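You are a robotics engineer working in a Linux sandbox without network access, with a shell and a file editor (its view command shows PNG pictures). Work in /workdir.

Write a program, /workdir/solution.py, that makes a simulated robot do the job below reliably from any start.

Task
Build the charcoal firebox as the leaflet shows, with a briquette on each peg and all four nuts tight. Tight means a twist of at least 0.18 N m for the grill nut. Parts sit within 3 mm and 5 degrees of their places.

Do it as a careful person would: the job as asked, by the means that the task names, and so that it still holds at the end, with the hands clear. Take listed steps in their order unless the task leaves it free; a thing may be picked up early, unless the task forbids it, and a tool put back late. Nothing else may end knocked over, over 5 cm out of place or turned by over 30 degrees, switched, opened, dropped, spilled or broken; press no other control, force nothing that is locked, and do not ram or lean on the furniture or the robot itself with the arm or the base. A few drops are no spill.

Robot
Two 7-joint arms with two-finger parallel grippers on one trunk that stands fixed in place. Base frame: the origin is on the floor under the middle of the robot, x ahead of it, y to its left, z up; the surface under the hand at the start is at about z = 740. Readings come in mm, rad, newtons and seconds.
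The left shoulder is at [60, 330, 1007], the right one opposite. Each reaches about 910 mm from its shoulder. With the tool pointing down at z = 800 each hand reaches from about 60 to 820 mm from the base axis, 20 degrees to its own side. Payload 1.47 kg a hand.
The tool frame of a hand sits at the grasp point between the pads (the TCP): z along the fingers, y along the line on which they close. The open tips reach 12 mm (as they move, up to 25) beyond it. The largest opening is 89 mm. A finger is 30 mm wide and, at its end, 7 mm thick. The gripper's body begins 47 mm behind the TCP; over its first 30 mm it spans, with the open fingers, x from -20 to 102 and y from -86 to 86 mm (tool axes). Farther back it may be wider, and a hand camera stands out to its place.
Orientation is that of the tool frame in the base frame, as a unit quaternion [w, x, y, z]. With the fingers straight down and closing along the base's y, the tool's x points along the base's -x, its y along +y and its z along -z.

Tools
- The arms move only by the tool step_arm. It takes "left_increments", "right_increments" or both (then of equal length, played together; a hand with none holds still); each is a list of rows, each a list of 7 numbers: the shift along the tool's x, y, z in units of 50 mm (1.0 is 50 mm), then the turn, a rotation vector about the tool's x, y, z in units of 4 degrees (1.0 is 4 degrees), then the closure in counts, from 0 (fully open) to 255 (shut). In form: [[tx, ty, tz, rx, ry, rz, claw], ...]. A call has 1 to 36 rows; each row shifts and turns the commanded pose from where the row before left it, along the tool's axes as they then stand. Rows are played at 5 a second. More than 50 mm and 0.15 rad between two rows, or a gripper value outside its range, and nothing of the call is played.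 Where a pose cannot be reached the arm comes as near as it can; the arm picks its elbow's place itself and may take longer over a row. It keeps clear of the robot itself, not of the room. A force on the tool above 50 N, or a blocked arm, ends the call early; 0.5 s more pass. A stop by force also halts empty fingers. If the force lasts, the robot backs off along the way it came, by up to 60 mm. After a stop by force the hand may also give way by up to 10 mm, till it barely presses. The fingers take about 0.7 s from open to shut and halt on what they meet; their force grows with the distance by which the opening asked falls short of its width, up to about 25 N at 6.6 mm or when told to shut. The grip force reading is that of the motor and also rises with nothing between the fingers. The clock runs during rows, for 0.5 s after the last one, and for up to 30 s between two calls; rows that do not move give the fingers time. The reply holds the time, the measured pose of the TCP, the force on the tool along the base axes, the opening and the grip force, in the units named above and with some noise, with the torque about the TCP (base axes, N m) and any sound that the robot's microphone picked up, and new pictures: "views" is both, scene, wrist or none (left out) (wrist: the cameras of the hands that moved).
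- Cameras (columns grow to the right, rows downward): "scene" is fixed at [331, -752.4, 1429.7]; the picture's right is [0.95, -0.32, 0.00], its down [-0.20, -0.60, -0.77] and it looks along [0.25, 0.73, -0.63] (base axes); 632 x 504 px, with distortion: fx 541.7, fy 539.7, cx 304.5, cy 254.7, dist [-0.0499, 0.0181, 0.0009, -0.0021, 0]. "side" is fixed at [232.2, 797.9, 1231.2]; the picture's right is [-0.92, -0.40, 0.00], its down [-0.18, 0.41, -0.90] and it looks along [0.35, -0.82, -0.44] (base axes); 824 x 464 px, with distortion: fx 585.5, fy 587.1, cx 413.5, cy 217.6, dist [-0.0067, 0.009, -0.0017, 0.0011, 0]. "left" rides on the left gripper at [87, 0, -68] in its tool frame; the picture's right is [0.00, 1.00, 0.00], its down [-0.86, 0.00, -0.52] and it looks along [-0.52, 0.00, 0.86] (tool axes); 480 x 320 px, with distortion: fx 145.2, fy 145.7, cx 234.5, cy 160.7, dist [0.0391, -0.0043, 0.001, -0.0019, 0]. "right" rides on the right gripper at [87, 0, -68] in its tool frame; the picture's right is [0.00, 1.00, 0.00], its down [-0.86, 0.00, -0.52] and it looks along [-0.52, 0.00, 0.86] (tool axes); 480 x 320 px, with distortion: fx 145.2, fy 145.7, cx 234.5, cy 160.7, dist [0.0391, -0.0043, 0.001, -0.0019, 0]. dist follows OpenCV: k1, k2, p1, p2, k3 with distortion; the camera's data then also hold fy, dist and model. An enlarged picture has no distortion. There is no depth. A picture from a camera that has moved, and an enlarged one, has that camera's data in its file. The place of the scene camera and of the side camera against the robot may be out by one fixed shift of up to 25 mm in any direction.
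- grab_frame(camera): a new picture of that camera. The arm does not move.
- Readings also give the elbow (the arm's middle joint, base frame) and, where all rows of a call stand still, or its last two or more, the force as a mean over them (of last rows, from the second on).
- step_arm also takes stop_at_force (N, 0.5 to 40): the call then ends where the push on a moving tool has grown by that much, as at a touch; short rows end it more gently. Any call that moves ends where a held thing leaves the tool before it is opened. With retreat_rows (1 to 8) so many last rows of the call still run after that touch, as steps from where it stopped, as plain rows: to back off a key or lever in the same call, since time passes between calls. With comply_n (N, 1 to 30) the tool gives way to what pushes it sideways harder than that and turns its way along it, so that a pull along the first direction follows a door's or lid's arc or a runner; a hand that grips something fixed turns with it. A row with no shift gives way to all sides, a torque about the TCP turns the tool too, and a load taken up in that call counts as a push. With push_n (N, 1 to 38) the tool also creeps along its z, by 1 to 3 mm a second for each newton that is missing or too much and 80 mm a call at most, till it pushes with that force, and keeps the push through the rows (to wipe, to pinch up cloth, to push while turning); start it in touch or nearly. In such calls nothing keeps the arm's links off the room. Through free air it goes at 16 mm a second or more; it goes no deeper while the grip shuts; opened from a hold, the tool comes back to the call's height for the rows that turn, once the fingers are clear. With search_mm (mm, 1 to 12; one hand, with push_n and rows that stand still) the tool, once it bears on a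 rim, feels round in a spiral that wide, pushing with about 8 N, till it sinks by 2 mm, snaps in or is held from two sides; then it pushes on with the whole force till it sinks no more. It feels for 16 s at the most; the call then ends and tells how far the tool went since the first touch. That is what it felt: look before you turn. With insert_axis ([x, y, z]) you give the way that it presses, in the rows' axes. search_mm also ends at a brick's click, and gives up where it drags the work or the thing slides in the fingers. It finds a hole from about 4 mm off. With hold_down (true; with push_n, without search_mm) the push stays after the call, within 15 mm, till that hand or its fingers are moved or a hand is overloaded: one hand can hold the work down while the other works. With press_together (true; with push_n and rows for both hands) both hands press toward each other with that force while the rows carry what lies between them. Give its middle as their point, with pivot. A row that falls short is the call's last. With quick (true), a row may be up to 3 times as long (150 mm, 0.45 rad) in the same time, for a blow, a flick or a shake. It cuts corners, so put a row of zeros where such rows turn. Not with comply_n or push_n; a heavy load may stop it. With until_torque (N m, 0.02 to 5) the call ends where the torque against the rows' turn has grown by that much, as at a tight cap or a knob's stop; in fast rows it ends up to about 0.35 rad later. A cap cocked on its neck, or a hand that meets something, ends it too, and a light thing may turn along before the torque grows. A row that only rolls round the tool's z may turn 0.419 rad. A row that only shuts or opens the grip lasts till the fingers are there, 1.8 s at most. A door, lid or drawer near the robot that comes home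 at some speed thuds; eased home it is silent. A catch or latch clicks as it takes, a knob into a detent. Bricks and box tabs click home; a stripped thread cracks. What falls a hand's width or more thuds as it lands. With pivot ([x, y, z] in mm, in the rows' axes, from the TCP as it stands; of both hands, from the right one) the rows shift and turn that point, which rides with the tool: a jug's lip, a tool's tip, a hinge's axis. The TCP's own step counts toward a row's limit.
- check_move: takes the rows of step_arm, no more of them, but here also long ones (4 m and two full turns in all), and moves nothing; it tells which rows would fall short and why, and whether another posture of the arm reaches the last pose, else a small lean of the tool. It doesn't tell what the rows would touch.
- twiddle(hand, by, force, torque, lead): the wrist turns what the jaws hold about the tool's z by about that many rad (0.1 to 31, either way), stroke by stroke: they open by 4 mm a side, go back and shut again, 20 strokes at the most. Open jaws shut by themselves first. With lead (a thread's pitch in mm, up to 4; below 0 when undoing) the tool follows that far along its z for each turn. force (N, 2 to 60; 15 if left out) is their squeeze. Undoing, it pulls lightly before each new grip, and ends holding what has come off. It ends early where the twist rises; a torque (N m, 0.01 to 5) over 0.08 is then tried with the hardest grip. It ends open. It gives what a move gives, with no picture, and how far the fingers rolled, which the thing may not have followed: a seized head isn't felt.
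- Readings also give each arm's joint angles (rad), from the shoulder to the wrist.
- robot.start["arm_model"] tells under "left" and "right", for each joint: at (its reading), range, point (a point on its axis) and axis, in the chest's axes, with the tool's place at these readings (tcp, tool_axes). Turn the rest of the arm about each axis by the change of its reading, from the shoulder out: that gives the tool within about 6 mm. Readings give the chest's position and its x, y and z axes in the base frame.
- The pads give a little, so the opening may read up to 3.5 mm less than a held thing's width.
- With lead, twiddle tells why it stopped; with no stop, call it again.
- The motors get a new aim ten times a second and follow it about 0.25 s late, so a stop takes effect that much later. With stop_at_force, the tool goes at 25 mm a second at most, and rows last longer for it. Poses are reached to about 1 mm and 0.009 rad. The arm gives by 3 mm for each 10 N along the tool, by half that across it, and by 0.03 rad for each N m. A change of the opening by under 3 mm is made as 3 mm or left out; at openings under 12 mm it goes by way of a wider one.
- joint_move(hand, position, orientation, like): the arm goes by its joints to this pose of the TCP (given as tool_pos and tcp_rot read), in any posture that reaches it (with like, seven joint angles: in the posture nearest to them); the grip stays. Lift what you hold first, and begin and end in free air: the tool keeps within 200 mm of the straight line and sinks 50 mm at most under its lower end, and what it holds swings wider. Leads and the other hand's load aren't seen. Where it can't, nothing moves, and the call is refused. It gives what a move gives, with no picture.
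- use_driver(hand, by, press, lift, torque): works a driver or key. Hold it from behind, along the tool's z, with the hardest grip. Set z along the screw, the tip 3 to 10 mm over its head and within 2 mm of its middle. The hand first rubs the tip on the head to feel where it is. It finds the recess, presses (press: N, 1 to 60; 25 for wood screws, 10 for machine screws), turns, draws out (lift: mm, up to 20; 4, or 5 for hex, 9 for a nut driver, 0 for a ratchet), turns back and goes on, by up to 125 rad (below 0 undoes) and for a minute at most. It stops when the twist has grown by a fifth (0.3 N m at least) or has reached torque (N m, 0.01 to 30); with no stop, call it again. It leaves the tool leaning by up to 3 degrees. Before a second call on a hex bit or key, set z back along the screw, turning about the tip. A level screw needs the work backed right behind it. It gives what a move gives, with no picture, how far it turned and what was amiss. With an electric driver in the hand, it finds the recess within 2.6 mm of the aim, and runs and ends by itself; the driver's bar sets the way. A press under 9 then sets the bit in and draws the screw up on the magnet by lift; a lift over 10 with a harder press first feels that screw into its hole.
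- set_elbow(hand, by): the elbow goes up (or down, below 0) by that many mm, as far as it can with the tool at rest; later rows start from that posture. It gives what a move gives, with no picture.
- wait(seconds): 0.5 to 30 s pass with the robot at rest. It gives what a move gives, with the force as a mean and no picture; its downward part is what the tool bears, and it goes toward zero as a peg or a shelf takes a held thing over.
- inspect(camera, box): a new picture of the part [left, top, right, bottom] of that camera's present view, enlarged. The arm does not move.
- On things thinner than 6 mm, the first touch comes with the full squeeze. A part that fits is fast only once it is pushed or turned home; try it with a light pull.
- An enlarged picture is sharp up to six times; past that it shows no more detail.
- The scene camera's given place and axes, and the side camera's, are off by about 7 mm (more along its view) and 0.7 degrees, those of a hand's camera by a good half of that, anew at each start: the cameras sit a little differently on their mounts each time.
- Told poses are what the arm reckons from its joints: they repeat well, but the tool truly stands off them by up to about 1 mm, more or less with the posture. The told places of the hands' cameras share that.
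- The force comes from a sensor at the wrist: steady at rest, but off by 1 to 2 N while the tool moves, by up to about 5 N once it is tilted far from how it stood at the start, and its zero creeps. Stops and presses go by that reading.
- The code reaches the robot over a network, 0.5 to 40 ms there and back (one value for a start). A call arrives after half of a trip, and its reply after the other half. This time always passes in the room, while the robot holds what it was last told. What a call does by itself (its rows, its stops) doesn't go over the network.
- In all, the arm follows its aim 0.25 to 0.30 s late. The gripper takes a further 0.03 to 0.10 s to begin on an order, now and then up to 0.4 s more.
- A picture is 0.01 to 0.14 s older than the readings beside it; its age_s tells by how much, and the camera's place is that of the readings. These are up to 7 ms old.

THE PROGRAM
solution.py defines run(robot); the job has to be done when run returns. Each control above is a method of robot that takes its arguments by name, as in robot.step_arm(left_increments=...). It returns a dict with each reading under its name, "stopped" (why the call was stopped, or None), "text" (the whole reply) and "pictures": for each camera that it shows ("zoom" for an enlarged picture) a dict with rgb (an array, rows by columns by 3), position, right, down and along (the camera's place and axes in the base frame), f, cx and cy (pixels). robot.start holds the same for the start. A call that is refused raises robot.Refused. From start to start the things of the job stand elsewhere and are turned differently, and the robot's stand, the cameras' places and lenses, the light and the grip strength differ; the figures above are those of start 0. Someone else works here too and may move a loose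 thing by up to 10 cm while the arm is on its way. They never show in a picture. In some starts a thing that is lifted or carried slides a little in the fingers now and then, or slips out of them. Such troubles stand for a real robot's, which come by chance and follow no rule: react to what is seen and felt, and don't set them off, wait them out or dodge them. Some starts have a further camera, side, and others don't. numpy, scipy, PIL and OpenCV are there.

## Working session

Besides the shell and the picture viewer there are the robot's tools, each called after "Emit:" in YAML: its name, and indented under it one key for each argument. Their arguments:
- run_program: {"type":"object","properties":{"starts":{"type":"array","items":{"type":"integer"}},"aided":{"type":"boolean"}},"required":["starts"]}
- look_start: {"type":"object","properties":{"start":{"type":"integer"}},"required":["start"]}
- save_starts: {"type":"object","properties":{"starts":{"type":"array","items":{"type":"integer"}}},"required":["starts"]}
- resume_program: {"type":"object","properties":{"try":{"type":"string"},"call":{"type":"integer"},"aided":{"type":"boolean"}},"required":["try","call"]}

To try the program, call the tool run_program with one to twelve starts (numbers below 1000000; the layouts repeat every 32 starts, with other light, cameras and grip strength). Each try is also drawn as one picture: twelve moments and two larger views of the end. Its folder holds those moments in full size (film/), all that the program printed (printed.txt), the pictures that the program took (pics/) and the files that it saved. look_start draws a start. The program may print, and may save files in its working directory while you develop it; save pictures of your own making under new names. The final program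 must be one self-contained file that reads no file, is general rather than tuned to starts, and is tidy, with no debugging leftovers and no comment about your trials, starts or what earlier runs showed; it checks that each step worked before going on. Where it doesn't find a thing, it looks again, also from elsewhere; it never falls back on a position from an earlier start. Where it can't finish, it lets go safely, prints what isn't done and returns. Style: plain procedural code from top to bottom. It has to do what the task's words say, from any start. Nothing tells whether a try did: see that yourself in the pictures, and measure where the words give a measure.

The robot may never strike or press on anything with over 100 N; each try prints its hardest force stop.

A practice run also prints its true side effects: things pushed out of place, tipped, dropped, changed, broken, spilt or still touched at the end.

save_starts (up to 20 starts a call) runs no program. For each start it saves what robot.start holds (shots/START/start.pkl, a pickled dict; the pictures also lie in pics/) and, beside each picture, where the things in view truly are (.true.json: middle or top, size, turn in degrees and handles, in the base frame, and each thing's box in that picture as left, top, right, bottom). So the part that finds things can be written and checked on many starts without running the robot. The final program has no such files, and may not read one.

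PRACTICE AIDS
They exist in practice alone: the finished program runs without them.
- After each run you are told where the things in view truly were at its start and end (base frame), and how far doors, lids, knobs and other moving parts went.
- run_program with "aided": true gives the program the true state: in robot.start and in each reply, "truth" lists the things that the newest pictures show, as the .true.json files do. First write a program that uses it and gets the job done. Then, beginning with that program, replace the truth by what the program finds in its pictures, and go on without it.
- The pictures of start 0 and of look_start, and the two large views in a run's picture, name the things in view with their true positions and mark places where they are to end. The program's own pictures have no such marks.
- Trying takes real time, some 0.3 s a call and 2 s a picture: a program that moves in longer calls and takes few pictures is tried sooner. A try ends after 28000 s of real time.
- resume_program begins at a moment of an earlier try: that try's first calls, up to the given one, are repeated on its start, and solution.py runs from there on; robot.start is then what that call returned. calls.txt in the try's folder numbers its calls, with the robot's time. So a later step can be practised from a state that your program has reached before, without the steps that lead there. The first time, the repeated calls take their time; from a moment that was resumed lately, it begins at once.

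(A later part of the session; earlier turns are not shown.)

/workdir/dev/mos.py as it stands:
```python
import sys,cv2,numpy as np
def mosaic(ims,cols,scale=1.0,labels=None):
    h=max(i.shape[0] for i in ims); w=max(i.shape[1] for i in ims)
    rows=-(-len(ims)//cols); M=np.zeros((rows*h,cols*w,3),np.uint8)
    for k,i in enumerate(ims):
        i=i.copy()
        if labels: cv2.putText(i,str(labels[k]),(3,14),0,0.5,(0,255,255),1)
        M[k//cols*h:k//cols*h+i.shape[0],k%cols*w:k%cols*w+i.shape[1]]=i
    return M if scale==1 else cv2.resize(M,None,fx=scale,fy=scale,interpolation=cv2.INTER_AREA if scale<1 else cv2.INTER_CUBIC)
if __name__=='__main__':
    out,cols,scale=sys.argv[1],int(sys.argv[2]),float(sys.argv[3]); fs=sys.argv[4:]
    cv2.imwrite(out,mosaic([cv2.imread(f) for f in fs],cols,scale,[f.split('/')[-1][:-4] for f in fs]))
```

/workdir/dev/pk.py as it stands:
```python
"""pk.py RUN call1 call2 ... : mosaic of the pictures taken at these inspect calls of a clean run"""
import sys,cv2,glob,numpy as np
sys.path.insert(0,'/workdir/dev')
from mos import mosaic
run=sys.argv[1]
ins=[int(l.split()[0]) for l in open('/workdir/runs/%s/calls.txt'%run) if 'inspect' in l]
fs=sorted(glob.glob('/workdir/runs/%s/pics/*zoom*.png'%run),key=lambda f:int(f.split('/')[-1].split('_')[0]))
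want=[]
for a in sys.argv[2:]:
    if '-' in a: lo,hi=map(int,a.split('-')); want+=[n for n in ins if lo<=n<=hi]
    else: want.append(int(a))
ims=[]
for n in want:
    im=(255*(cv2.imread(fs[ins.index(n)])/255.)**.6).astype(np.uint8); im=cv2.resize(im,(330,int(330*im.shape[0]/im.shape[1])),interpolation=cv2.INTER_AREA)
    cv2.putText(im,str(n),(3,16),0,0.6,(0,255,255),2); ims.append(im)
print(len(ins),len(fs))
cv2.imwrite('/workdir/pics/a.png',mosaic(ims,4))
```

View /workdir/runs/054_start164/film.png

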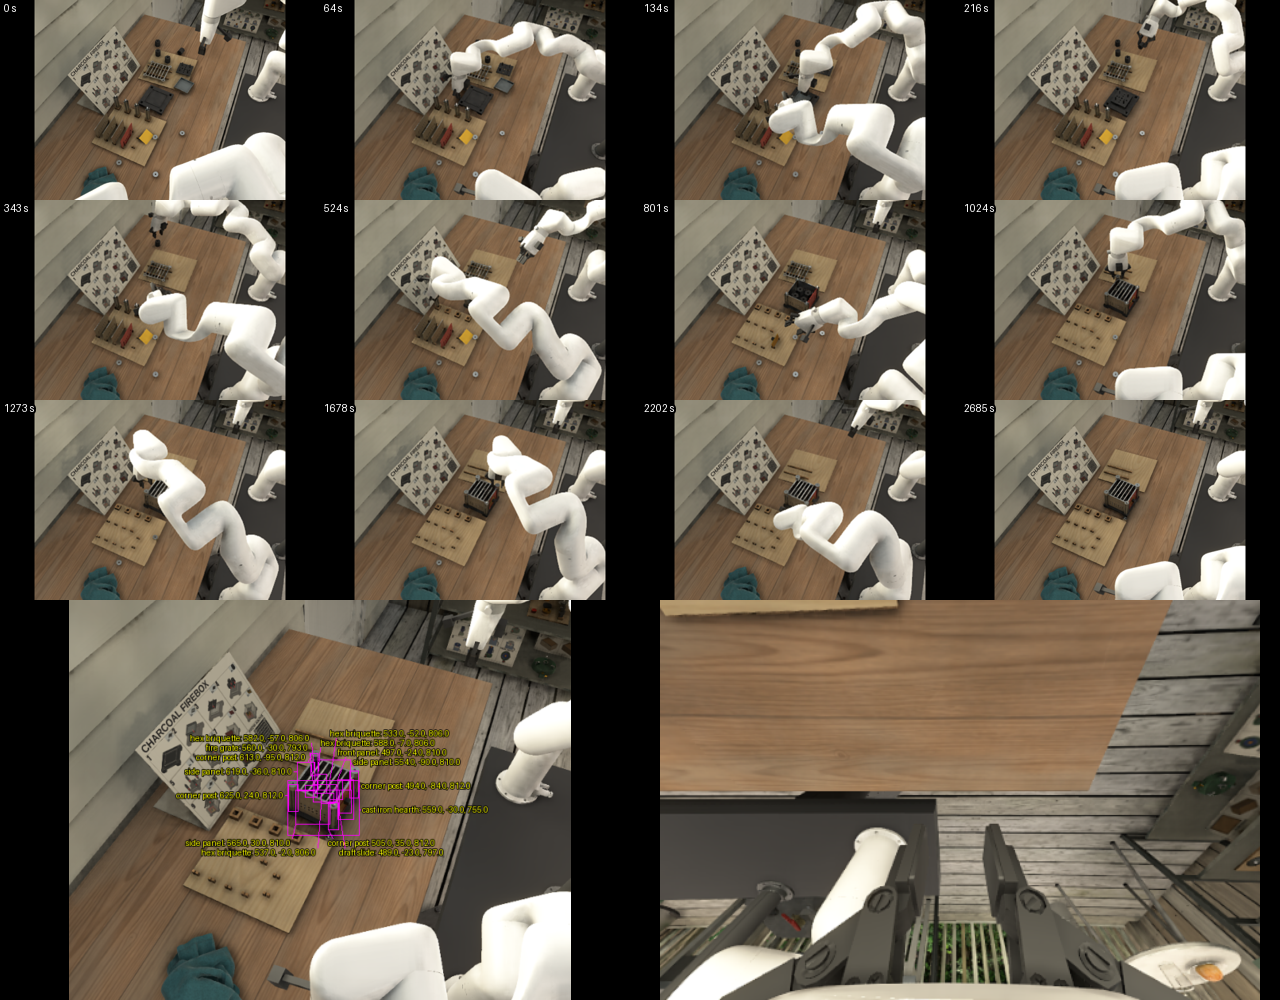

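```bash
cd /workdir && ls && ls src && wc -l src/*.py
```

```text
dev
pics
runs
shots
solution.py
src
src_030
src_035
src_042
src_045
src_046
src_046pre
src_050
src_054
src_mid
start0
00_head.py
10_geometry.py
20_shapes.py
30_parts.py
40_arms.py
45_paths.py
50_vision.py
55_finding.py
60_grips.py
70_handling.py
80_building.py
85_survey.py
    14 src/00_head.py
    79 src/10_geometry.py
   121 src/20_shapes.py
   168 src/30_parts.py
   181 src/40_arms.py
   137 src/45_paths.py
   304 src/50_vision.py
   320 src/55_finding.py
   303 src/60_grips.py
   282 src/70_handling.py
   292 src/80_building.py
   270 src/85_survey.py
  2471 total
```

```bash
cd /workdir && python dev/pk.py 054_start164 779-822 && echo ok
```

```text
262 262
ok
```

View /workdir/pics/a.png

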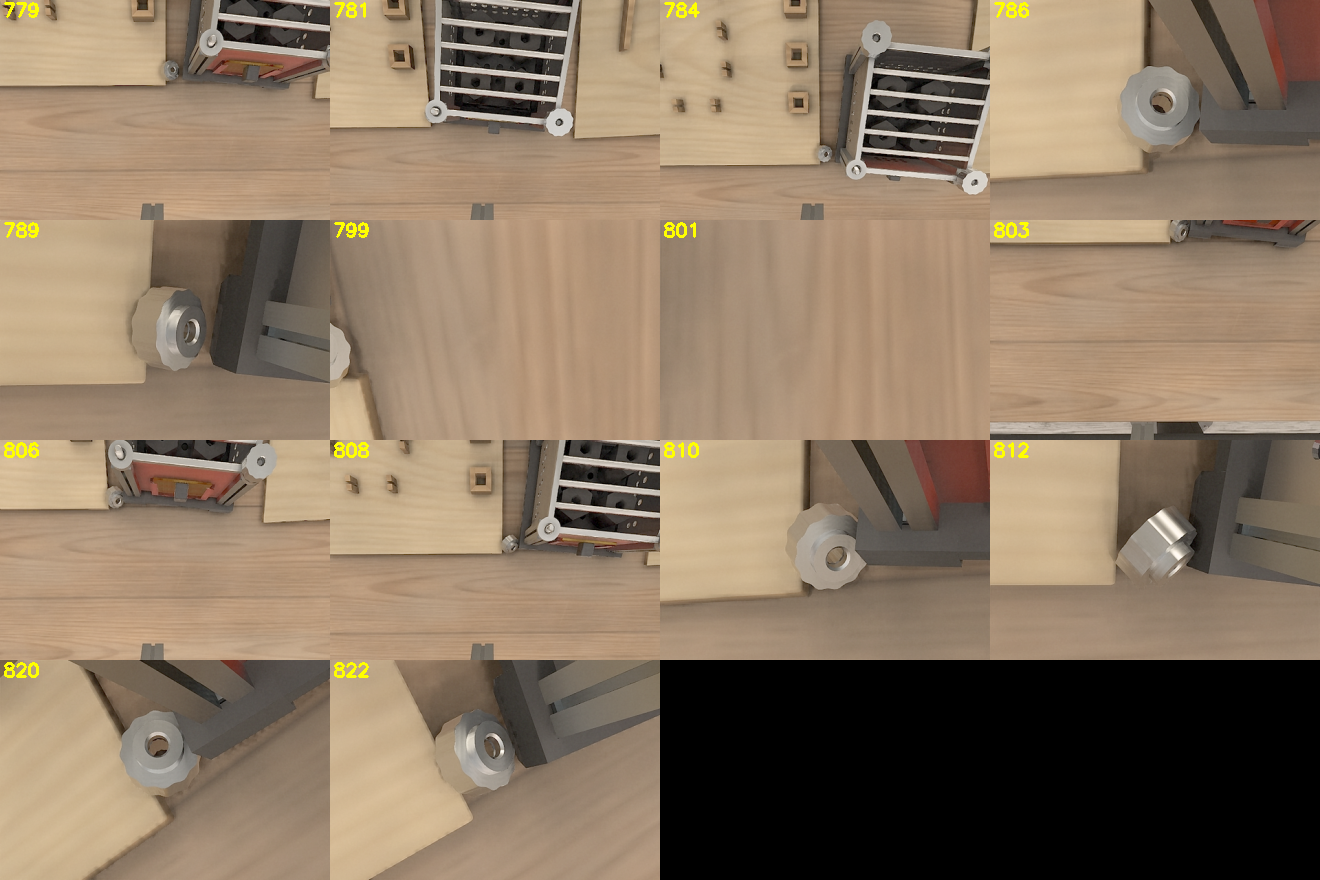

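```bash
cd /workdir && cat src/00_head.py src/10_geometry.py src/20_shapes.py src/30_parts.py
```

```text
"""Builds the charcoal firebox in the leaflet's order. Lengths are in mm, angles in degrees.

Every part is found by fitting a model of its edges to pictures of the hand cameras, is measured
again in the fingers just before it goes in, and is looked at once more after it is let go.
"""
import contextlib
import itertools
import math

import cv2
import numpy as np
from scipy.linalg import block_diag
from scipy.spatial.transform import Rotation

# ---------------------------------------------------------------- geometry

UP = np.array([0.0, 0.0, 1.0])


def vec(*v):
    return np.array(v, float)


def unit(v):
    return v / np.linalg.norm(v, axis=-1, keepdims=True)


def turn(vector):
    return Rotation.from_rotvec(vector).as_matrix()


def rotvec(R):
    return Rotation.from_matrix(R).as_rotvec()


def rot_x(deg):
    return turn(vec(math.radians(deg), 0, 0))


def rot_y(deg):
    return turn(vec(0, math.radians(deg), 0))


def rot_z(deg):
    return turn(vec(0, 0, math.radians(deg)))


def frame(p=(0, 0, 0), R=None):
    """A pose as a 4 x 4 matrix."""
    T = np.eye(4)
    T[:3, 3] = p
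    if R is not None:
        T[:3, :3] = R
    return T


def inverse(T):
    return frame(-T[:3, :3].T @ T[:3, 3], T[:3, :3].T)


def apply(T, points):
    return np.asarray(points, float) @ T[:3, :3].T + T[:3, 3]


def shifted(T, by):
    return frame(T[:3, 3] + by, T[:3, :3])


def heading(v):
    return math.degrees(math.atan2(v[1], v[0]))


def wrap(deg, period=360.0):
    return (deg + period / 2) % period - period / 2


def angle_between(a, b):
    return math.degrees(math.atan2(np.linalg.norm(np.cross(a, b)), a @ b))


def swing(a, b):
    """The shortest rotation vector that takes direction a to direction b."""
    axis = np.cross(a, b)
    size = np.linalg.norm(axis)
    return axis / size * math.atan2(size, a @ b) if size > 1e-9 else np.zeros(3)


def gap(A, B):
    """The distance (mm) and the angle (degrees) between two poses."""
    return (np.linalg.norm(A[:3, 3] - B[:3, 3]),
            math.degrees(np.linalg.norm(rotvec(A[:3, :3].T @ B[:3, :3]))))


# ---------------------------------------------------------------- shapes
# A shape is a list of edges (ends, the normals of the two faces that meet there, and whether it
# shows only as an outline) and a list of convex solids (planes and corners) that hide edges.

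def rect(x0, x1, y0, y1):
    return vec([x0, y0], [x1, y0], [x1, y1], [x0, y1])


def square(half, x=0.0, y=0.0):
    return rect(x - half, x + half, y - half, y + half)


def polygon(radius, sides=16, x=0.0, y=0.0, phase=0.0):
    a = np.radians(phase + np.arange(sides) * 360 / sides)
    return np.c_[x + radius * np.cos(a), y + radius * np.sin(a)]


def loop(outline, z, normal=UP):
    """A closed line on a flat face, such as the mouth of a hole."""
    points = np.c_[outline, np.full(len(outline), z)]
    return [(a, b, normal, normal, False) for a, b in zip(points, np.roll(points, -1, 0))], []


def stroke(a, b, normal):
    """A straight line on a flat face."""
    return [(vec(*a), vec(*b), vec(*normal), vec(*normal), False)], []


def prism(outline, z0, z1, edges="tsb", solid=True):
    """An upright convex prism; edges names those to look for: top, sides, bottom."""
    n = len(outline)
    low, high = np.c_[outline, np.full(n, z0)], np.c_[outline, np.full(n, z1)]
    out = unit(np.cross(np.roll(low, -1, 0) - low, UP))
    lines = []
    for i in range(n):
        if "t" in edges:
            lines.append((high[i], high[(i + 1) % n], UP, out[i], False))
        if "b" in edges:
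            lines.append((low[i], low[(i + 1) % n], -UP, out[i], False))
        if "s" in edges:
            lines.append((low[i], high[i], out[i - 1], out[i], n > 8))
    planes = np.r_[np.c_[out, -np.sum(out * low, 1)], [[0, 0, 1, -z1], [0, 0, -1, z0]]]
    return lines, [(planes, np.r_[low, high])] if solid else []


def placed(shape, T):
    R = T[:3, :3]
    lines = [(apply(T, a), apply(T, b), R @ m, R @ n, smooth) for a, b, m, n, smooth in shape[0]]
    return lines, placed_solids(shape[1], T)


def placed_solids(solids, T):
    back = inverse(T)
    return [(planes @ back, apply(T, vertices)) for planes, vertices in solids]


def plate(outline, y0, y1, edges="tsb"):
    """A prism whose outline lies in the x-z plane."""
    return placed(prism(outline, -y1, -y0, edges), frame(R=rot_x(90)))


def joined(*shapes):
    return [e for s in shapes for e in s[0]], [b for s in shapes for b in s[1]]


def fourfold(*shapes):
    return joined(*[placed(joined(*shapes), frame(R=rot_z(a))) for a in (0, 90, 180, 270)])


def twofold(*shapes):
    return joined(*shapes, placed(joined(*shapes), frame(R=rot_z(180))))


def edge_points(lines, spacing):
    """One row for each point along the edges: place, direction, both normals, outline only."""
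    rows = []
    for a, b, m, n, smooth in lines:
        count = max(1, round(np.linalg.norm(b - a) / spacing))
        rows += [np.r_[a + (b - a) * (i + 0.5) / count, unit(b - a), m, n, smooth] for i in range(count)]
    return np.array(rows).reshape(-1, 13)


def stacked(solids):
    """All planes of the solids in one array, and where those of each solid begin."""
    return (np.concatenate([planes for planes, _ in solids]),
            np.cumsum([0] + [len(planes) for planes, _ in solids[:-1]]))


def corners_of(solids):
    return np.concatenate([vertices for _, vertices in solids])


def cloud_of(solids, spacing):
    """Points along all edges of the solids."""
    points = []
    for _, vertices in solids:
        low, high = np.split(vertices, 2)
        for a, b in zip(np.r_[low, high, low], np.r_[np.roll(low, 1, 0), np.roll(high, 1, 0), high]):
            points.append(np.linspace(a, b, math.ceil(np.linalg.norm(b - a) / spacing), endpoint=False))
    return np.concatenate(points)


def distances(points, solids):
    """How far each point lies outside the nearest solid (below 0: inside)."""
    planes, starts = stacked(solids)
    return np.maximum.reduceat(points @ planes[:, :3].T + planes[:, 3], starts, 1).min(1)


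def hidden(points, eye, solids):
    """Which points lie behind one of the solids, seen from the eye."""
    if not solids or not len(points):
        return np.zeros(len(points), bool)
    planes, starts = stacked(solids)
    start = points @ planes[:, :3].T + planes[:, 3] + 0.15
    slope = planes[:, :3] @ eye + planes[:, 3] + 0.15 - start
    cross = -start / np.where(np.abs(slope) < 1e-9, 1e-9, slope)
    enter = np.maximum.reduceat(np.where(slope < -1e-9, cross, 0), starts, 1).clip(0)
    leave = np.minimum.reduceat(np.where(slope < -1e-9, 1, cross), starts, 1).clip(None, 1)
    return (enter < leave).any(1)


# ---------------------------------------------------------------- the parts
# Each part's own frame has z up as it is built in, its origin under its middle, its front to -y.

TABLE = 740.0
HALF_TURN = [frame(R=rot_z(a)) for a in (0, 180)]
QUARTER_TURNS = [frame(R=rot_z(a)) for a in (0, 90, 180, 270)]
SIXTH_TURNS = [frame(R=rot_z(a)) @ over for over in (frame(), frame((0, 0, 40), rot_y(180)))
               for a in range(0, 360, 60)]
ANY_TURN = [frame(R=rot_z(a)) for a in range(0, 360, 15)]


def kind(*shapes, colour=None, alike=(frame(),), spacing=2.0):
    lines, solids = joined(*shapes)
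    vertices = corners_of(solids)
    middle = (vertices.min(0) + vertices.max(0)) / 2
    return {"edges": edge_points(lines, spacing), "solids": solids, "corners": vertices, "middle": middle,
            "cloud": cloud_of(solids, 2 * spacing), "shape": (lines, solids),
            "radius": np.linalg.norm(vertices - middle, axis=1).max(), "colour": colour, "alike": alike}


def chamfered(half, height, cut):
    return vec([cut - half, 0], [half - cut, 0], [half, cut], [half, height], [-half, height], [-half, cut])


def round_bar(y):
    return placed(prism(polygon(2.6, 12), -57, 57, "s"), frame((0, y, 2.5), rot_y(90)))


def vents(radius, sides, columns, rows):
    rims = [polygon(radius, sides, x, z) for x in columns for z in rows]
    return placed(joined(*[loop(rim, face, face * UP) for rim in rims for face in (1, -1)]), frame(R=rot_x(90)))


def rail(side):
    return joined(prism(rect(*sorted((27.8 * side, 36 * side)), -6, -4), 2, 48, "ts"),
                  prism(rect(*sorted((32.7 * side, 36 * side)), -4, -1), 2, 48, "t"))


def pegs(half, edges):
    """The two pairs of pegs that keep a plate upright."""
    return twofold(*[prism(rect(x - 3.5, x + 3.5, 1.45, 8.95), 0, 16, edges) for x in (-half, half)])


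SHEET = plate(chamfered(55.5, 88, 1.5), -1, 1)
POST_SLOTS = [frame((105, y, 10)) for y in (-55, 7, 69, 131)]
PANEL_SLOTS = [frame((-45, y, 8)) for y in (-10, 38, 86, 134)]
SLOTS = {"post": ("rack", POST_SLOTS), "front panel": ("rack", PANEL_SLOTS[:1]),
         "side panel": ("rack", PANEL_SLOTS[1:]), "slide": ("slide's stand", HALF_TURN)}
SLOT_PLAY = {"post": 2.0, "side panel": 2.0, "front panel": 3.2, "slide": 3.4}   # how far each may lean there
KINDS = {
    "hearth": kind(prism(square(75), 17.5, 26), prism(square(75), 0, 17.5, ""),
                   loop(square(49.6), 26), loop(square(49.6), 30), loop(square(47.3), 30),
                   fourfold(prism(rect(47.3, 49.6, -49.6, 49.6), 26, 30, ""), loop(square(7, 60, 60), 26)),
                   colour="dark", alike=QUARTER_TURNS, spacing=3.0),
    "ash pan": kind(prism(square(45), 0, 16, solid=False), loop(square(43), 16), loop(square(43), 2),
                    prism(square(45), 0, 2, ""), fourfold(prism(rect(43, 45, -45, 45), 0, 16, "")),
                    colour="light", alike=QUARTER_TURNS, spacing=3.0),
    "grate": kind(prism(square(45), 7, 11), loop(polygon(4.8, 12), 11),
                  fourfold(prism(polygon(4, 10, 25, 25), 11, 37, "s"), prism(square(3, 39, 39), 0, 7, ""),
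                           loop(polygon(3.8, 10, 16, 0), 11), loop(polygon(3.8, 10, 30, 0), 11)),
                  colour="dark", alike=QUARTER_TURNS, spacing=2.5),
    "briquette": kind(prism(polygon(19, 6, phase=90), 0, 40), loop(polygon(5.7, 6, phase=90), 40),
                      loop(polygon(5.7, 6, phase=90), 0, -UP), colour="dark", alike=SIXTH_TURNS),
    "post": kind(prism(square(9), 14, 104, "sb"), prism(square(6), 2, 14, "sb"), prism(square(4.6), 0, 2, "b"),
                 prism(polygon(3, 10), 104, 120, "s"), loop(polygon(2, 8), 120),
                 fourfold(loop(rect(3.35, 9, 3.35, 9), 104), stroke((9, 1.5, 14), (9, 1.5, 100), (1, 0, 0)),
                          stroke((9, -1.5, 14), (9, -1.5, 100), (1, 0, 0))),
                 colour="steel", alike=QUARTER_TURNS, spacing=2.5),
    "side panel": kind(SHEET, vents(3.0, 8, range(-36, 37, 12), (24, 36)),
                       colour="light", alike=HALF_TURN, spacing=2.5),
    "front panel": kind(SHEET, rail(-1), rail(1), prism(rect(-36, 36, -6, -1), 2, 6),
                        vents(4.2, 12, (-18, -6, 6, 18), (18, 30)), colour="red", spacing=2.5),
    "slide": kind(plate(chamfered(32, 50, 2), -1, 1), prism(rect(-7, 7, -17, -1), 36, 50), colour="yellow"),
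    "grill": kind(fourfold(prism(polygon(11.2, 16, 60, 60), 0, 4.4, "tb"), loop(polygon(5, 12, 60, 60), 4.4),
                           prism(rect(57.1, 62.9, -49, 49), 0, 4.4, "tb")),
                  *[round_bar(y) for y in (-38, -19, 0, 19, 38)], colour="light", alike=HALF_TURN, spacing=4.0),
    "nut": kind(prism(polygon(12.8, 24), 4, 14), prism(polygon(8.1, 12), 0, 4, "sb"), loop(polygon(3.6, 12), 14),
                loop(polygon(4.2, 12), 0, -UP), loop(polygon(8.4, 12), 4, -UP),
                colour="steel", alike=ANY_TURN, spacing=1.7),
    "rack": kind(prism(rect(-135, 135, -150, 150), 0, 8, "t"),
                 *[placed(prism(square(14), -2, 14, "t"), slot) for slot in POST_SLOTS],
                 *[placed(pegs(51, "t"), slot) for slot in PANEL_SLOTS], spacing=4.0),
    "slide's stand": kind(pegs(27.5, "tsb"), spacing=1.8),
    "board": kind(prism(rect(-145, 145, -150, 150), 0, 8, "t"),
                  *[prism(rect(x - 5, x + 5, -20, 140), 8, 20, "t") for x in (-88, -22)], spacing=4.0),
}

# Turns after which a part shows nearly, but not quite, as it did.
REVERSALS = {"post": [frame((0, 0, 118), rot_y(180))], "side panel": [frame((0, 0, 88), rot_y(180))],
             "front panel": [frame((0, 0, 88), rot_y(180)), frame((0, 0, 88), rot_x(180)), frame(R=rot_z(180))]}
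NUT_OVER = frame((0, 0, 18), rot_y(180))   # turns a nut over and leaves its rim where it is
MOVABLE = ("ash pan", "grate", "briquette", "slide", "nut")   # the parts that may lie anywhere
THREAD = 6.0   # how far a nut that is set on its stud has to be screwed down
CORNERS = [(60, 60), (-60, 60), (60, -60), (-60, -60)]
STEPS = ([("ash pan", frame((0, 0, 26))), ("grate", frame((0, 0, 35)))]
         + [("briquette", frame((x * 25 / 60, y * 25 / 60, 46))) for x, y in CORNERS]
         + [("post", frame((x, y, 12))) for x, y in CORNERS]
         + [("side panel", frame(R=rot_z(a)) @ frame((0, -60, 26))) for a in (180, 90, 270)]
         + [("front panel", frame((0, -60, 26))), ("slide", frame((0, -62.5, 32))), ("grill", frame((0, 0, 116)))]
         + [("nut", frame((x, y, 120.4 + THREAD))) for x, y in CORNERS])

THINGS = []    # all that is known to stand on the table


def thing(name, pose):
    return {"name": name, "pose": pose, **KINDS[name]}


def centre(part):
    return apply(part["pose"], part["middle"])


def corners(part):
    return apply(part["pose"], part["corners"])


def named(name):
    return [part for part in THINGS if part["name"] == name]


def hearth():
    return named("hearth")[0]


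def built():
    return [part for part in THINGS if "place" in part]


def loose(*names):
    return [part for part in THINGS if part["name"] in names and "place" not in part]


def forget(part):
    THINGS[:] = without(THINGS, part)


def solids_of(parts):
    return [solid for part in parts for solid in placed_solids(part["solids"], part["pose"])]


def without(parts, *left_out):
    return [part for part in parts if not any(part is other for other in left_out)]


def nearest_alike(part, pose):
    """Of the poses in which the part looks as it does at this pose, the one nearest to its own."""
    return min((pose @ S for S in part["alike"]), key=lambda T: gap(T, part["pose"])[1])


def misfit(part, pose):
    """How far (mm, degrees) the part is from sitting at this pose."""
    middle = frame(part["middle"])
    return gap(part["pose"] @ middle, nearest_alike(part, pose) @ middle)


def firebox(left_out=()):
    """The hearth and what is built on it, as one thing."""
    parts = without(built(), *left_out)
    shapes = [hearth()["shape"]] + [placed(part["shape"], part["sits"]) for part in parts]
    return {"name": "firebox", "pose": hearth()["pose"], "members": [hearth()] + parts, **kind(*shapes, spacing=3.0)}


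def follow_hearth():
    """What is built goes where the hearth goes."""
    for part in built():
        part["pose"] = hearth()["pose"] @ part["sits"]
```

```bash
cd /workdir && cat src/40_arms.py src/45_paths.py
```

```text
# ---------------------------------------------------------------- arms

HANDS = ("left", "right")
OTHER = {"left": "right", "right": "left"}
DOWN = np.diag([-1.0, 1.0, -1.0])
WRIST_BACK, WRIST_OFFSET, UPPER_ARM, FOREARM, ARM_LENGTH = 247.0, 76.0, 293.0, 351.0, 648.8
FULL_OPENING, EMPTY = 88.8, 0.9
OUT_OF_REACH = "out of reach"

PALM = joined(plate(vec([-39, -160], [39, -160], [25, -47], [-25, -47]), -52, 52, ""),
              prism(rect(-58, -30, -16, 16), -121, -81, ""), prism(polygon(50, 8), -300, -160, ""),
              plate(vec([30, -126], [42, -126], [113, -86], [100, -64], [72, -77]), -16, 16, ""))

LINK = {}      # the robot and its shoulders
READING = {}   # the newest readings
CLAW = {}      # the closure last asked of each hand
HELD = {}      # the part in each hand; its "grip" is its pose in the tool's frame


class Trouble(Exception):
    """A step did not go as it should."""


class Lost(Trouble):
    """A part is not where it was taken to be; raised with what happened and with the part."""


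def command(name, **arguments):
    try:
        reply = getattr(LINK["robot"], name)(**arguments)
    except LINK["robot"].Refused as refusal:
        raise Trouble(f"a call was refused: {refusal}") from None
    READING.update({key: value for key, value in reply.items() if key != "pictures"})
    for hand, part in HELD.items():
        part["pose"] = tool(hand) @ part["grip"]
    return reply


def tool(hand):
    w, x, y, z = READING[hand + "_tcp_rot"]
    return frame(READING[hand + "_tool_pos"], Rotation.from_quat([x, y, z, w]).as_matrix())


def opening(hand):
    return READING[hand + "_gripper_width"]


def joints(hand):
    return READING[hand + "_joint angles"]


def check_load(hand):
    if hand in HELD and opening(hand) < max(HELD[hand]["width"] - 7, EMPTY):
        command("wait", seconds=1.0)
        name = HELD[hand]["name"]
        if opening(hand) < EMPTY:
            raise Lost(f"the {name} slipped out of the fingers", HELD.pop(hand))
        HELD[hand]["width"] = opening(hand)
        raise Trouble(f"the {name} has turned in the fingers")


def downward(yaw):
    """The tool pointing down; at yaw 0 its camera is on the robot's side."""
    return rot_z(yaw) @ DOWN


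def tip_reach(width):
    """How far the fingertips stand beyond the TCP at this opening."""
    return math.sqrt(55 ** 2 - (width / 2 - 9) ** 2) - 30


def gripper(width):
    """The hand at this opening as solids in the tool's frame, the four of the fingers first."""
    half, tip = width / 2, tip_reach(width)
    knuckle = 50 + 0.8 * half
    pad = plate(vec([-16, tip - 38], [16, tip - 38], [16, tip - 2], [14, tip], [-14, tip], [-16, tip - 2]),
                half, half + 7, "")
    link = vec([half, tip - 38], [0.6 * half, -55], [0.6 * half, -82], [knuckle, -82],
               [knuckle, tip - 56 - 0.4 * half], [half + 16, tip - 39])
    return joined(twofold(pad, prism(rect(-9, 9, half + 1, half + 13), tip - 45, tip - 10, "")),
                  twofold(placed(plate(link, -15, 15, ""), frame(R=rot_z(90)))), PALM)[1]


def screen(width):
    """What of the hand may hide things in a picture, with a little to spare."""
    return [(planes - (0, 0, 0, 0.6), vertices) for planes, vertices in gripper(width)[:-1]]


def wrist(hand, T):
    return T[:3, 3] - WRIST_BACK * T[:3, 2] - LINK[hand]


def spare_reach(hand, T):
    """How much farther the arm could stretch at this pose."""
    w = wrist(hand, T)
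    along = w @ T[:3, 2]
    return ARM_LENGTH - math.hypot(along, math.sqrt(max(w @ w - along ** 2, 0)) - WRIST_OFFSET)


def cramped(hand, T):
    """Whether the wrist would come too near to the foot of either arm."""
    return min(np.hypot(*(wrist(hand, T) + LINK[hand] - LINK[arm])[:2]) for arm in HANDS) < 195


def within_reach(hand, T, spare=4.0):
    """The pose, drawn toward the shoulder as far as the arm needs."""
    for _ in range(4):
        short = spare - spare_reach(hand, T)
        if short > 0:
            T = shifted(T, -short * unit(wrist(hand, T) * [1, 1, 0]))
    return T


def lean_and_roll(hand, T):
    """The tool's lean from the vertical, and the last joint's angle counted from its stop."""
    lean = swing(-UP, T[:3, 2])
    yaw = heading((turn(-lean) @ T[:3, :3] @ DOWN)[:, 0])
    return lean, (yaw - heading(wrist(hand, T))) % 360


def wrist_bend(hand, T):
    """About how far the wrist is bent inward at this pose, with the elbow up; near 0 it tends to flip over."""
    x, y, z = wrist(hand, T)
    level, span = math.hypot(x, y), min(max(math.hypot(x, y, z), 100), 640)
    forearm = math.atan2(z, level) - math.acos((span ** 2 + FOREARM ** 2 - UPPER_ARM ** 2) / (2 * span * FOREARM))
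    return 63 + math.degrees(forearm - math.atan2(x * T[0, 2] + y * T[1, 2], -level * T[2, 2]))


def can_reach(hand, T, spare=6.0):
    return spare_reach(hand, T) >= spare and 25 < lean_and_roll(hand, T)[1] < 335


def line(hand, A, B, step=45.0):
    """Poses along a straight line, turning the way that keeps the last joint off its stop."""
    (lean_a, roll_a), (lean_b, roll_b) = lean_and_roll(hand, A), lean_and_roll(hand, B)
    if gap(tool(hand), A)[1] < 5:
        joint = 180 + math.degrees(joints(hand)[6]) * (1 if hand == "left" else -1)
        roll_a = joint + wrap(roll_a - joint)
    yaw_a, yaw_b = roll_a + heading(wrist(hand, A)), roll_b + heading(wrist(hand, B))
    if gap(A, B)[1] < 15:
        yaw_b = yaw_a + wrap(yaw_b - yaw_a)
    angle = math.hypot(yaw_b - yaw_a, math.degrees(np.linalg.norm(lean_b - lean_a)))
    count = max(1, math.ceil(gap(A, B)[0] / step), math.ceil(angle / 7.8))
    return [within_reach(hand, frame(A[:3, 3] + s * (B[:3, 3] - A[:3, 3]),
                                     turn(lean_a + s * (lean_b - lean_a))
                                     @ downward(yaw_a + s * (yaw_b - yaw_a))), 2.0)
            for s in np.arange(1, count + 1) / count]


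def rows_along(start, poses, claw):
    rows = []
    for T in poses:
        distance, angle = gap(start, T)
        parts = max(1, math.ceil(distance / 49), math.ceil(angle / 8.5))
        shift, twist = (T[:3, 3] - start[:3, 3]) / parts, rotvec(start[:3, :3].T @ T[:3, :3]) / parts
        for k in range(parts):
            R = start[:3, :3] @ turn(k * twist)
            rows.append([*map(float, R.T @ shift / 50), *map(float, np.degrees(twist) / 4), claw])
        start = T
    return rows


def still(hand, count=1):
    return [[0.0] * 6 + [CLAW[hand]] for _ in range(count)]


def play(paths, **options):
    """Takes one hand or both through lists of poses; returns why that was stopped, or None."""
    rows = {hand: rows_along(tool(hand), poses, CLAW[hand]) for hand, poses in paths.items()}
    length = max(len(r) for r in rows.values())
    rows = {hand: r + still(hand, length - len(r)) for hand, r in rows.items()}
    for first in range(0, length, 36):
        reply = command("step_arm", **{h + "_increments": r[first:first + 36] for h, r in rows.items()},
                        **options)
        for hand in HANDS:
            check_load(hand)
        if reply["stopped"] or OUT_OF_REACH in reply["text"]:
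            return reply["stopped"] or OUT_OF_REACH
    return None


# ---------------------------------------------------------------- free paths

AMPLE = 30.0
ELBOW_UP = [0.0, -0.7, 0.0, 2.5, 0.0, 1.35, 0.0]        # the joints of a parked arm, roughly
WRIST_STRAIGHT = [0.0, -0.7, 0.0, 2.5, 0.0, 0.3, 0.0]   # those of an arm that points ahead


def surroundings(parts):
    """The parts, made ready for clearance()."""
    return [(centre(part), part["radius"], apply(part["pose"], part["cloud"]), solids_of([part])) for part in parts]


def clearance(T, moving, around):
    """The least gap between the solids that ride with pose T and the table or the things around."""
    vertices, back = apply(T, corners_of(moving)), inverse(T)
    low, high = vertices.min(0) - AMPLE, vertices.max(0) + AMPLE
    least = min(AMPLE, vertices[:, 2].min() - TABLE)
    for middle, radius, cloud, solids in around:
        if np.linalg.norm(middle - middle.clip(low, high)) < radius:
            near = apply(back, cloud[((cloud > low) & (cloud < high)).all(1)])
            least = min(least, distances(vertices, solids).min(), distances(near, moving).min(initial=AMPLE))
    return least


def hand_as_thing(T, width, spare=0.0):
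    solids = [(planes - (0, 0, 0, spare), vertices) for planes, vertices in gripper(width)]
    return {"name": "hand", "pose": T, **kind(([], solids), spacing=8.0)}


def obstacles(hand):
    """All that this hand has to keep clear of on its way, the other arm last."""
    other = OTHER[hand]
    begin = LINK[other] + wrist(other, tool(other))
    along = READING[other + "_elbow"] - begin
    forearm = {"name": "hand", "pose": frame(begin, turn(swing(UP, along))),
               **kind(prism(polygon(80, 8), -60, np.linalg.norm(along), ""), spacing=12.0)}
    return without(THINGS, HELD.get(hand)) + [hand_as_thing(tool(other), opening(other), 15.0), forearm]


def riding(hand):
    """The hand and what it holds, as solids in the tool's frame."""
    load = placed_solids(HELD[hand]["solids"], HELD[hand]["grip"]) if hand in HELD else []
    return gripper(opening(hand)) + load


def route(hand, goal):
    """Poses from here to the goal that touch nothing, straight or over the top; None if there are none."""
    start, moving, around = tool(hand), riding(hand), surroundings(obstacles(hand))
    if clearance(goal, moving, around[-2:]) < min(20.0, clearance(goal, moving, [])):
        return None
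    scant = min(15.0, clearance(start, moving, around) - 1, clearance(goal, moving, around) - 1)
    for room, height in itertools.product((AMPLE - 1, 15.0, scant), (0, 830, 870, 910, 950, 990, 1030, 1080)):
        up, over = [within_reach(hand, shifted(T, UP * max(0, height - T[2, 3]))) for T in (start, goal)]
        legs = [(A, B, least) for A, B, least in ((start, up, scant), (up, over, room), (over, goal, scant))
                if max(gap(A, B)) > 0.01]
        if all(clearance(T, moving, around) >= least for A, B, least in legs for T in [A] + line(hand, A, B, 20.0)):
            return [T for A, B, _ in legs for T in line(hand, A, B)] + [goal]
    return None


def parking(hand):
    return frame((310, 510 if hand == "left" else -510, 1010), downward(180))


def by_joints(hand, T, like):
    with contextlib.suppress(Trouble):
        command("joint_move", hand=hand, position=T[:3, 3].tolist(), like=like,
                orientation=np.roll(Rotation.from_matrix(T[:3, :3]).as_quat(), 1).tolist())
    say("reposture", hand, joints(hand))


def mend_posture(hand, afresh):
    """Keeps the elbow up and the wrist bent downward, where no joint is near its end."""
    if abs(joints(hand)[2]) > 0.7 and joints(hand)[5] > 0.4:
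        command("set_elbow", hand=hand, by=300.0)
        say("elbow", hand, joints(hand))
    if afresh or abs(joints(hand)[2]) > 1.3 or abs(joints(hand)[4]) > 1.7:
        play({hand: route(hand, parking(hand)) or [tool(hand)]})
        if tool(hand)[2, 3] > parking(hand)[2, 3] - 50:
            by_joints(hand, parking(hand), ELBOW_UP)
            if joints(hand)[5] < 0:
                by_joints(hand, frame(LINK[hand] + (454, 0, 196), rot_y(-60) @ downward(180)), WRIST_STRAIGHT)
                by_joints(hand, parking(hand), ELBOW_UP)


def travel(goals, exactly=True):
    """Takes one hand or both to their goals through free air."""
    for afresh in (False, True):
        for hand in goals:
            mend_posture(hand, afresh)
        paths = {hand: route(hand, goal) for hand, goal in goals.items()}
        for aside in sorted(HANDS, key=lambda hand: paths.get(hand, ()) is None):
            if None in paths.values():
                play({aside: route(aside, parking(aside)) or [tool(aside)]})
                paths = {hand: route(hand, goal) for hand, goal in goals.items()}
        if None in paths.values():
            raise Trouble("a hand has no free way")
        stopped = play(paths)
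        if stopped != OUT_OF_REACH:
            break
    if stopped not in (None, OUT_OF_REACH):
        raise Trouble(f"a hand was stopped on its way ({stopped})")
    for hand, goal in goals.items():
        if max(gap(tool(hand), goal)) > 3:
            say("off goal", hand, fmt(goal @ frame(R=DOWN)), fmt(tool(hand) @ frame(R=DOWN)), joints(hand))
        if exactly and max(gap(tool(hand), goal)) > 8:
            raise Trouble(f"the {hand} hand fell short of its goal")


def direction(azimuth, slant):
    return rot_z(azimuth) @ rot_y(slant) @ UP


def viewpoint(hand, target, wanted, distance, facing=None, avoid=(), seen_through=()):
    """A free pose from which the hand's camera sees the target from near the wanted direction, or None."""
    sight = rot_y(-16) @ UP
    facing = tool(hand) if facing is None else facing
    moving, around = riding(hand), surroundings(obstacles(hand) + list(avoid))
    blockers = solids_of([part for part in without(THINGS, *seen_through)
                          if np.linalg.norm(centre(part) - target) > part["radius"]])
    blockers += placed_solids(gripper(opening(OTHER[hand])), tool(OTHER[hand]))
    ways = [wanted] + [direction(a, s) for s in (15, 30, 45, 58) for a in range(0, 360, 20)]
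    choices = []
    for way, yaw, farther in itertools.product(ways, range(0, 360, 30), (1, 1.3)):
        R = turn(swing(downward(yaw) @ sight, -way)) @ downward(yaw)
        T = frame(target + way * distance * farther - R @ CAMERA[:3, 3], R)
        lean = angle_between(R[:, 2], -UP)
        if lean < 50:
            choices.append((angle_between(way, wanted) + 0.15 * gap(T, facing)[1] + 0.2 * lean + 30 * farther, T))
    for _, T in sorted(choices, key=lambda choice: choice[0]):
        if can_reach(hand, T, 15) and not cramped(hand, T) \
                and not hidden(target[None], apply(T, CAMERA[:3, 3]), blockers)[0] \
                and clearance(T, moving, around) >= 25 and route(hand, T):
            return T
    return None
```

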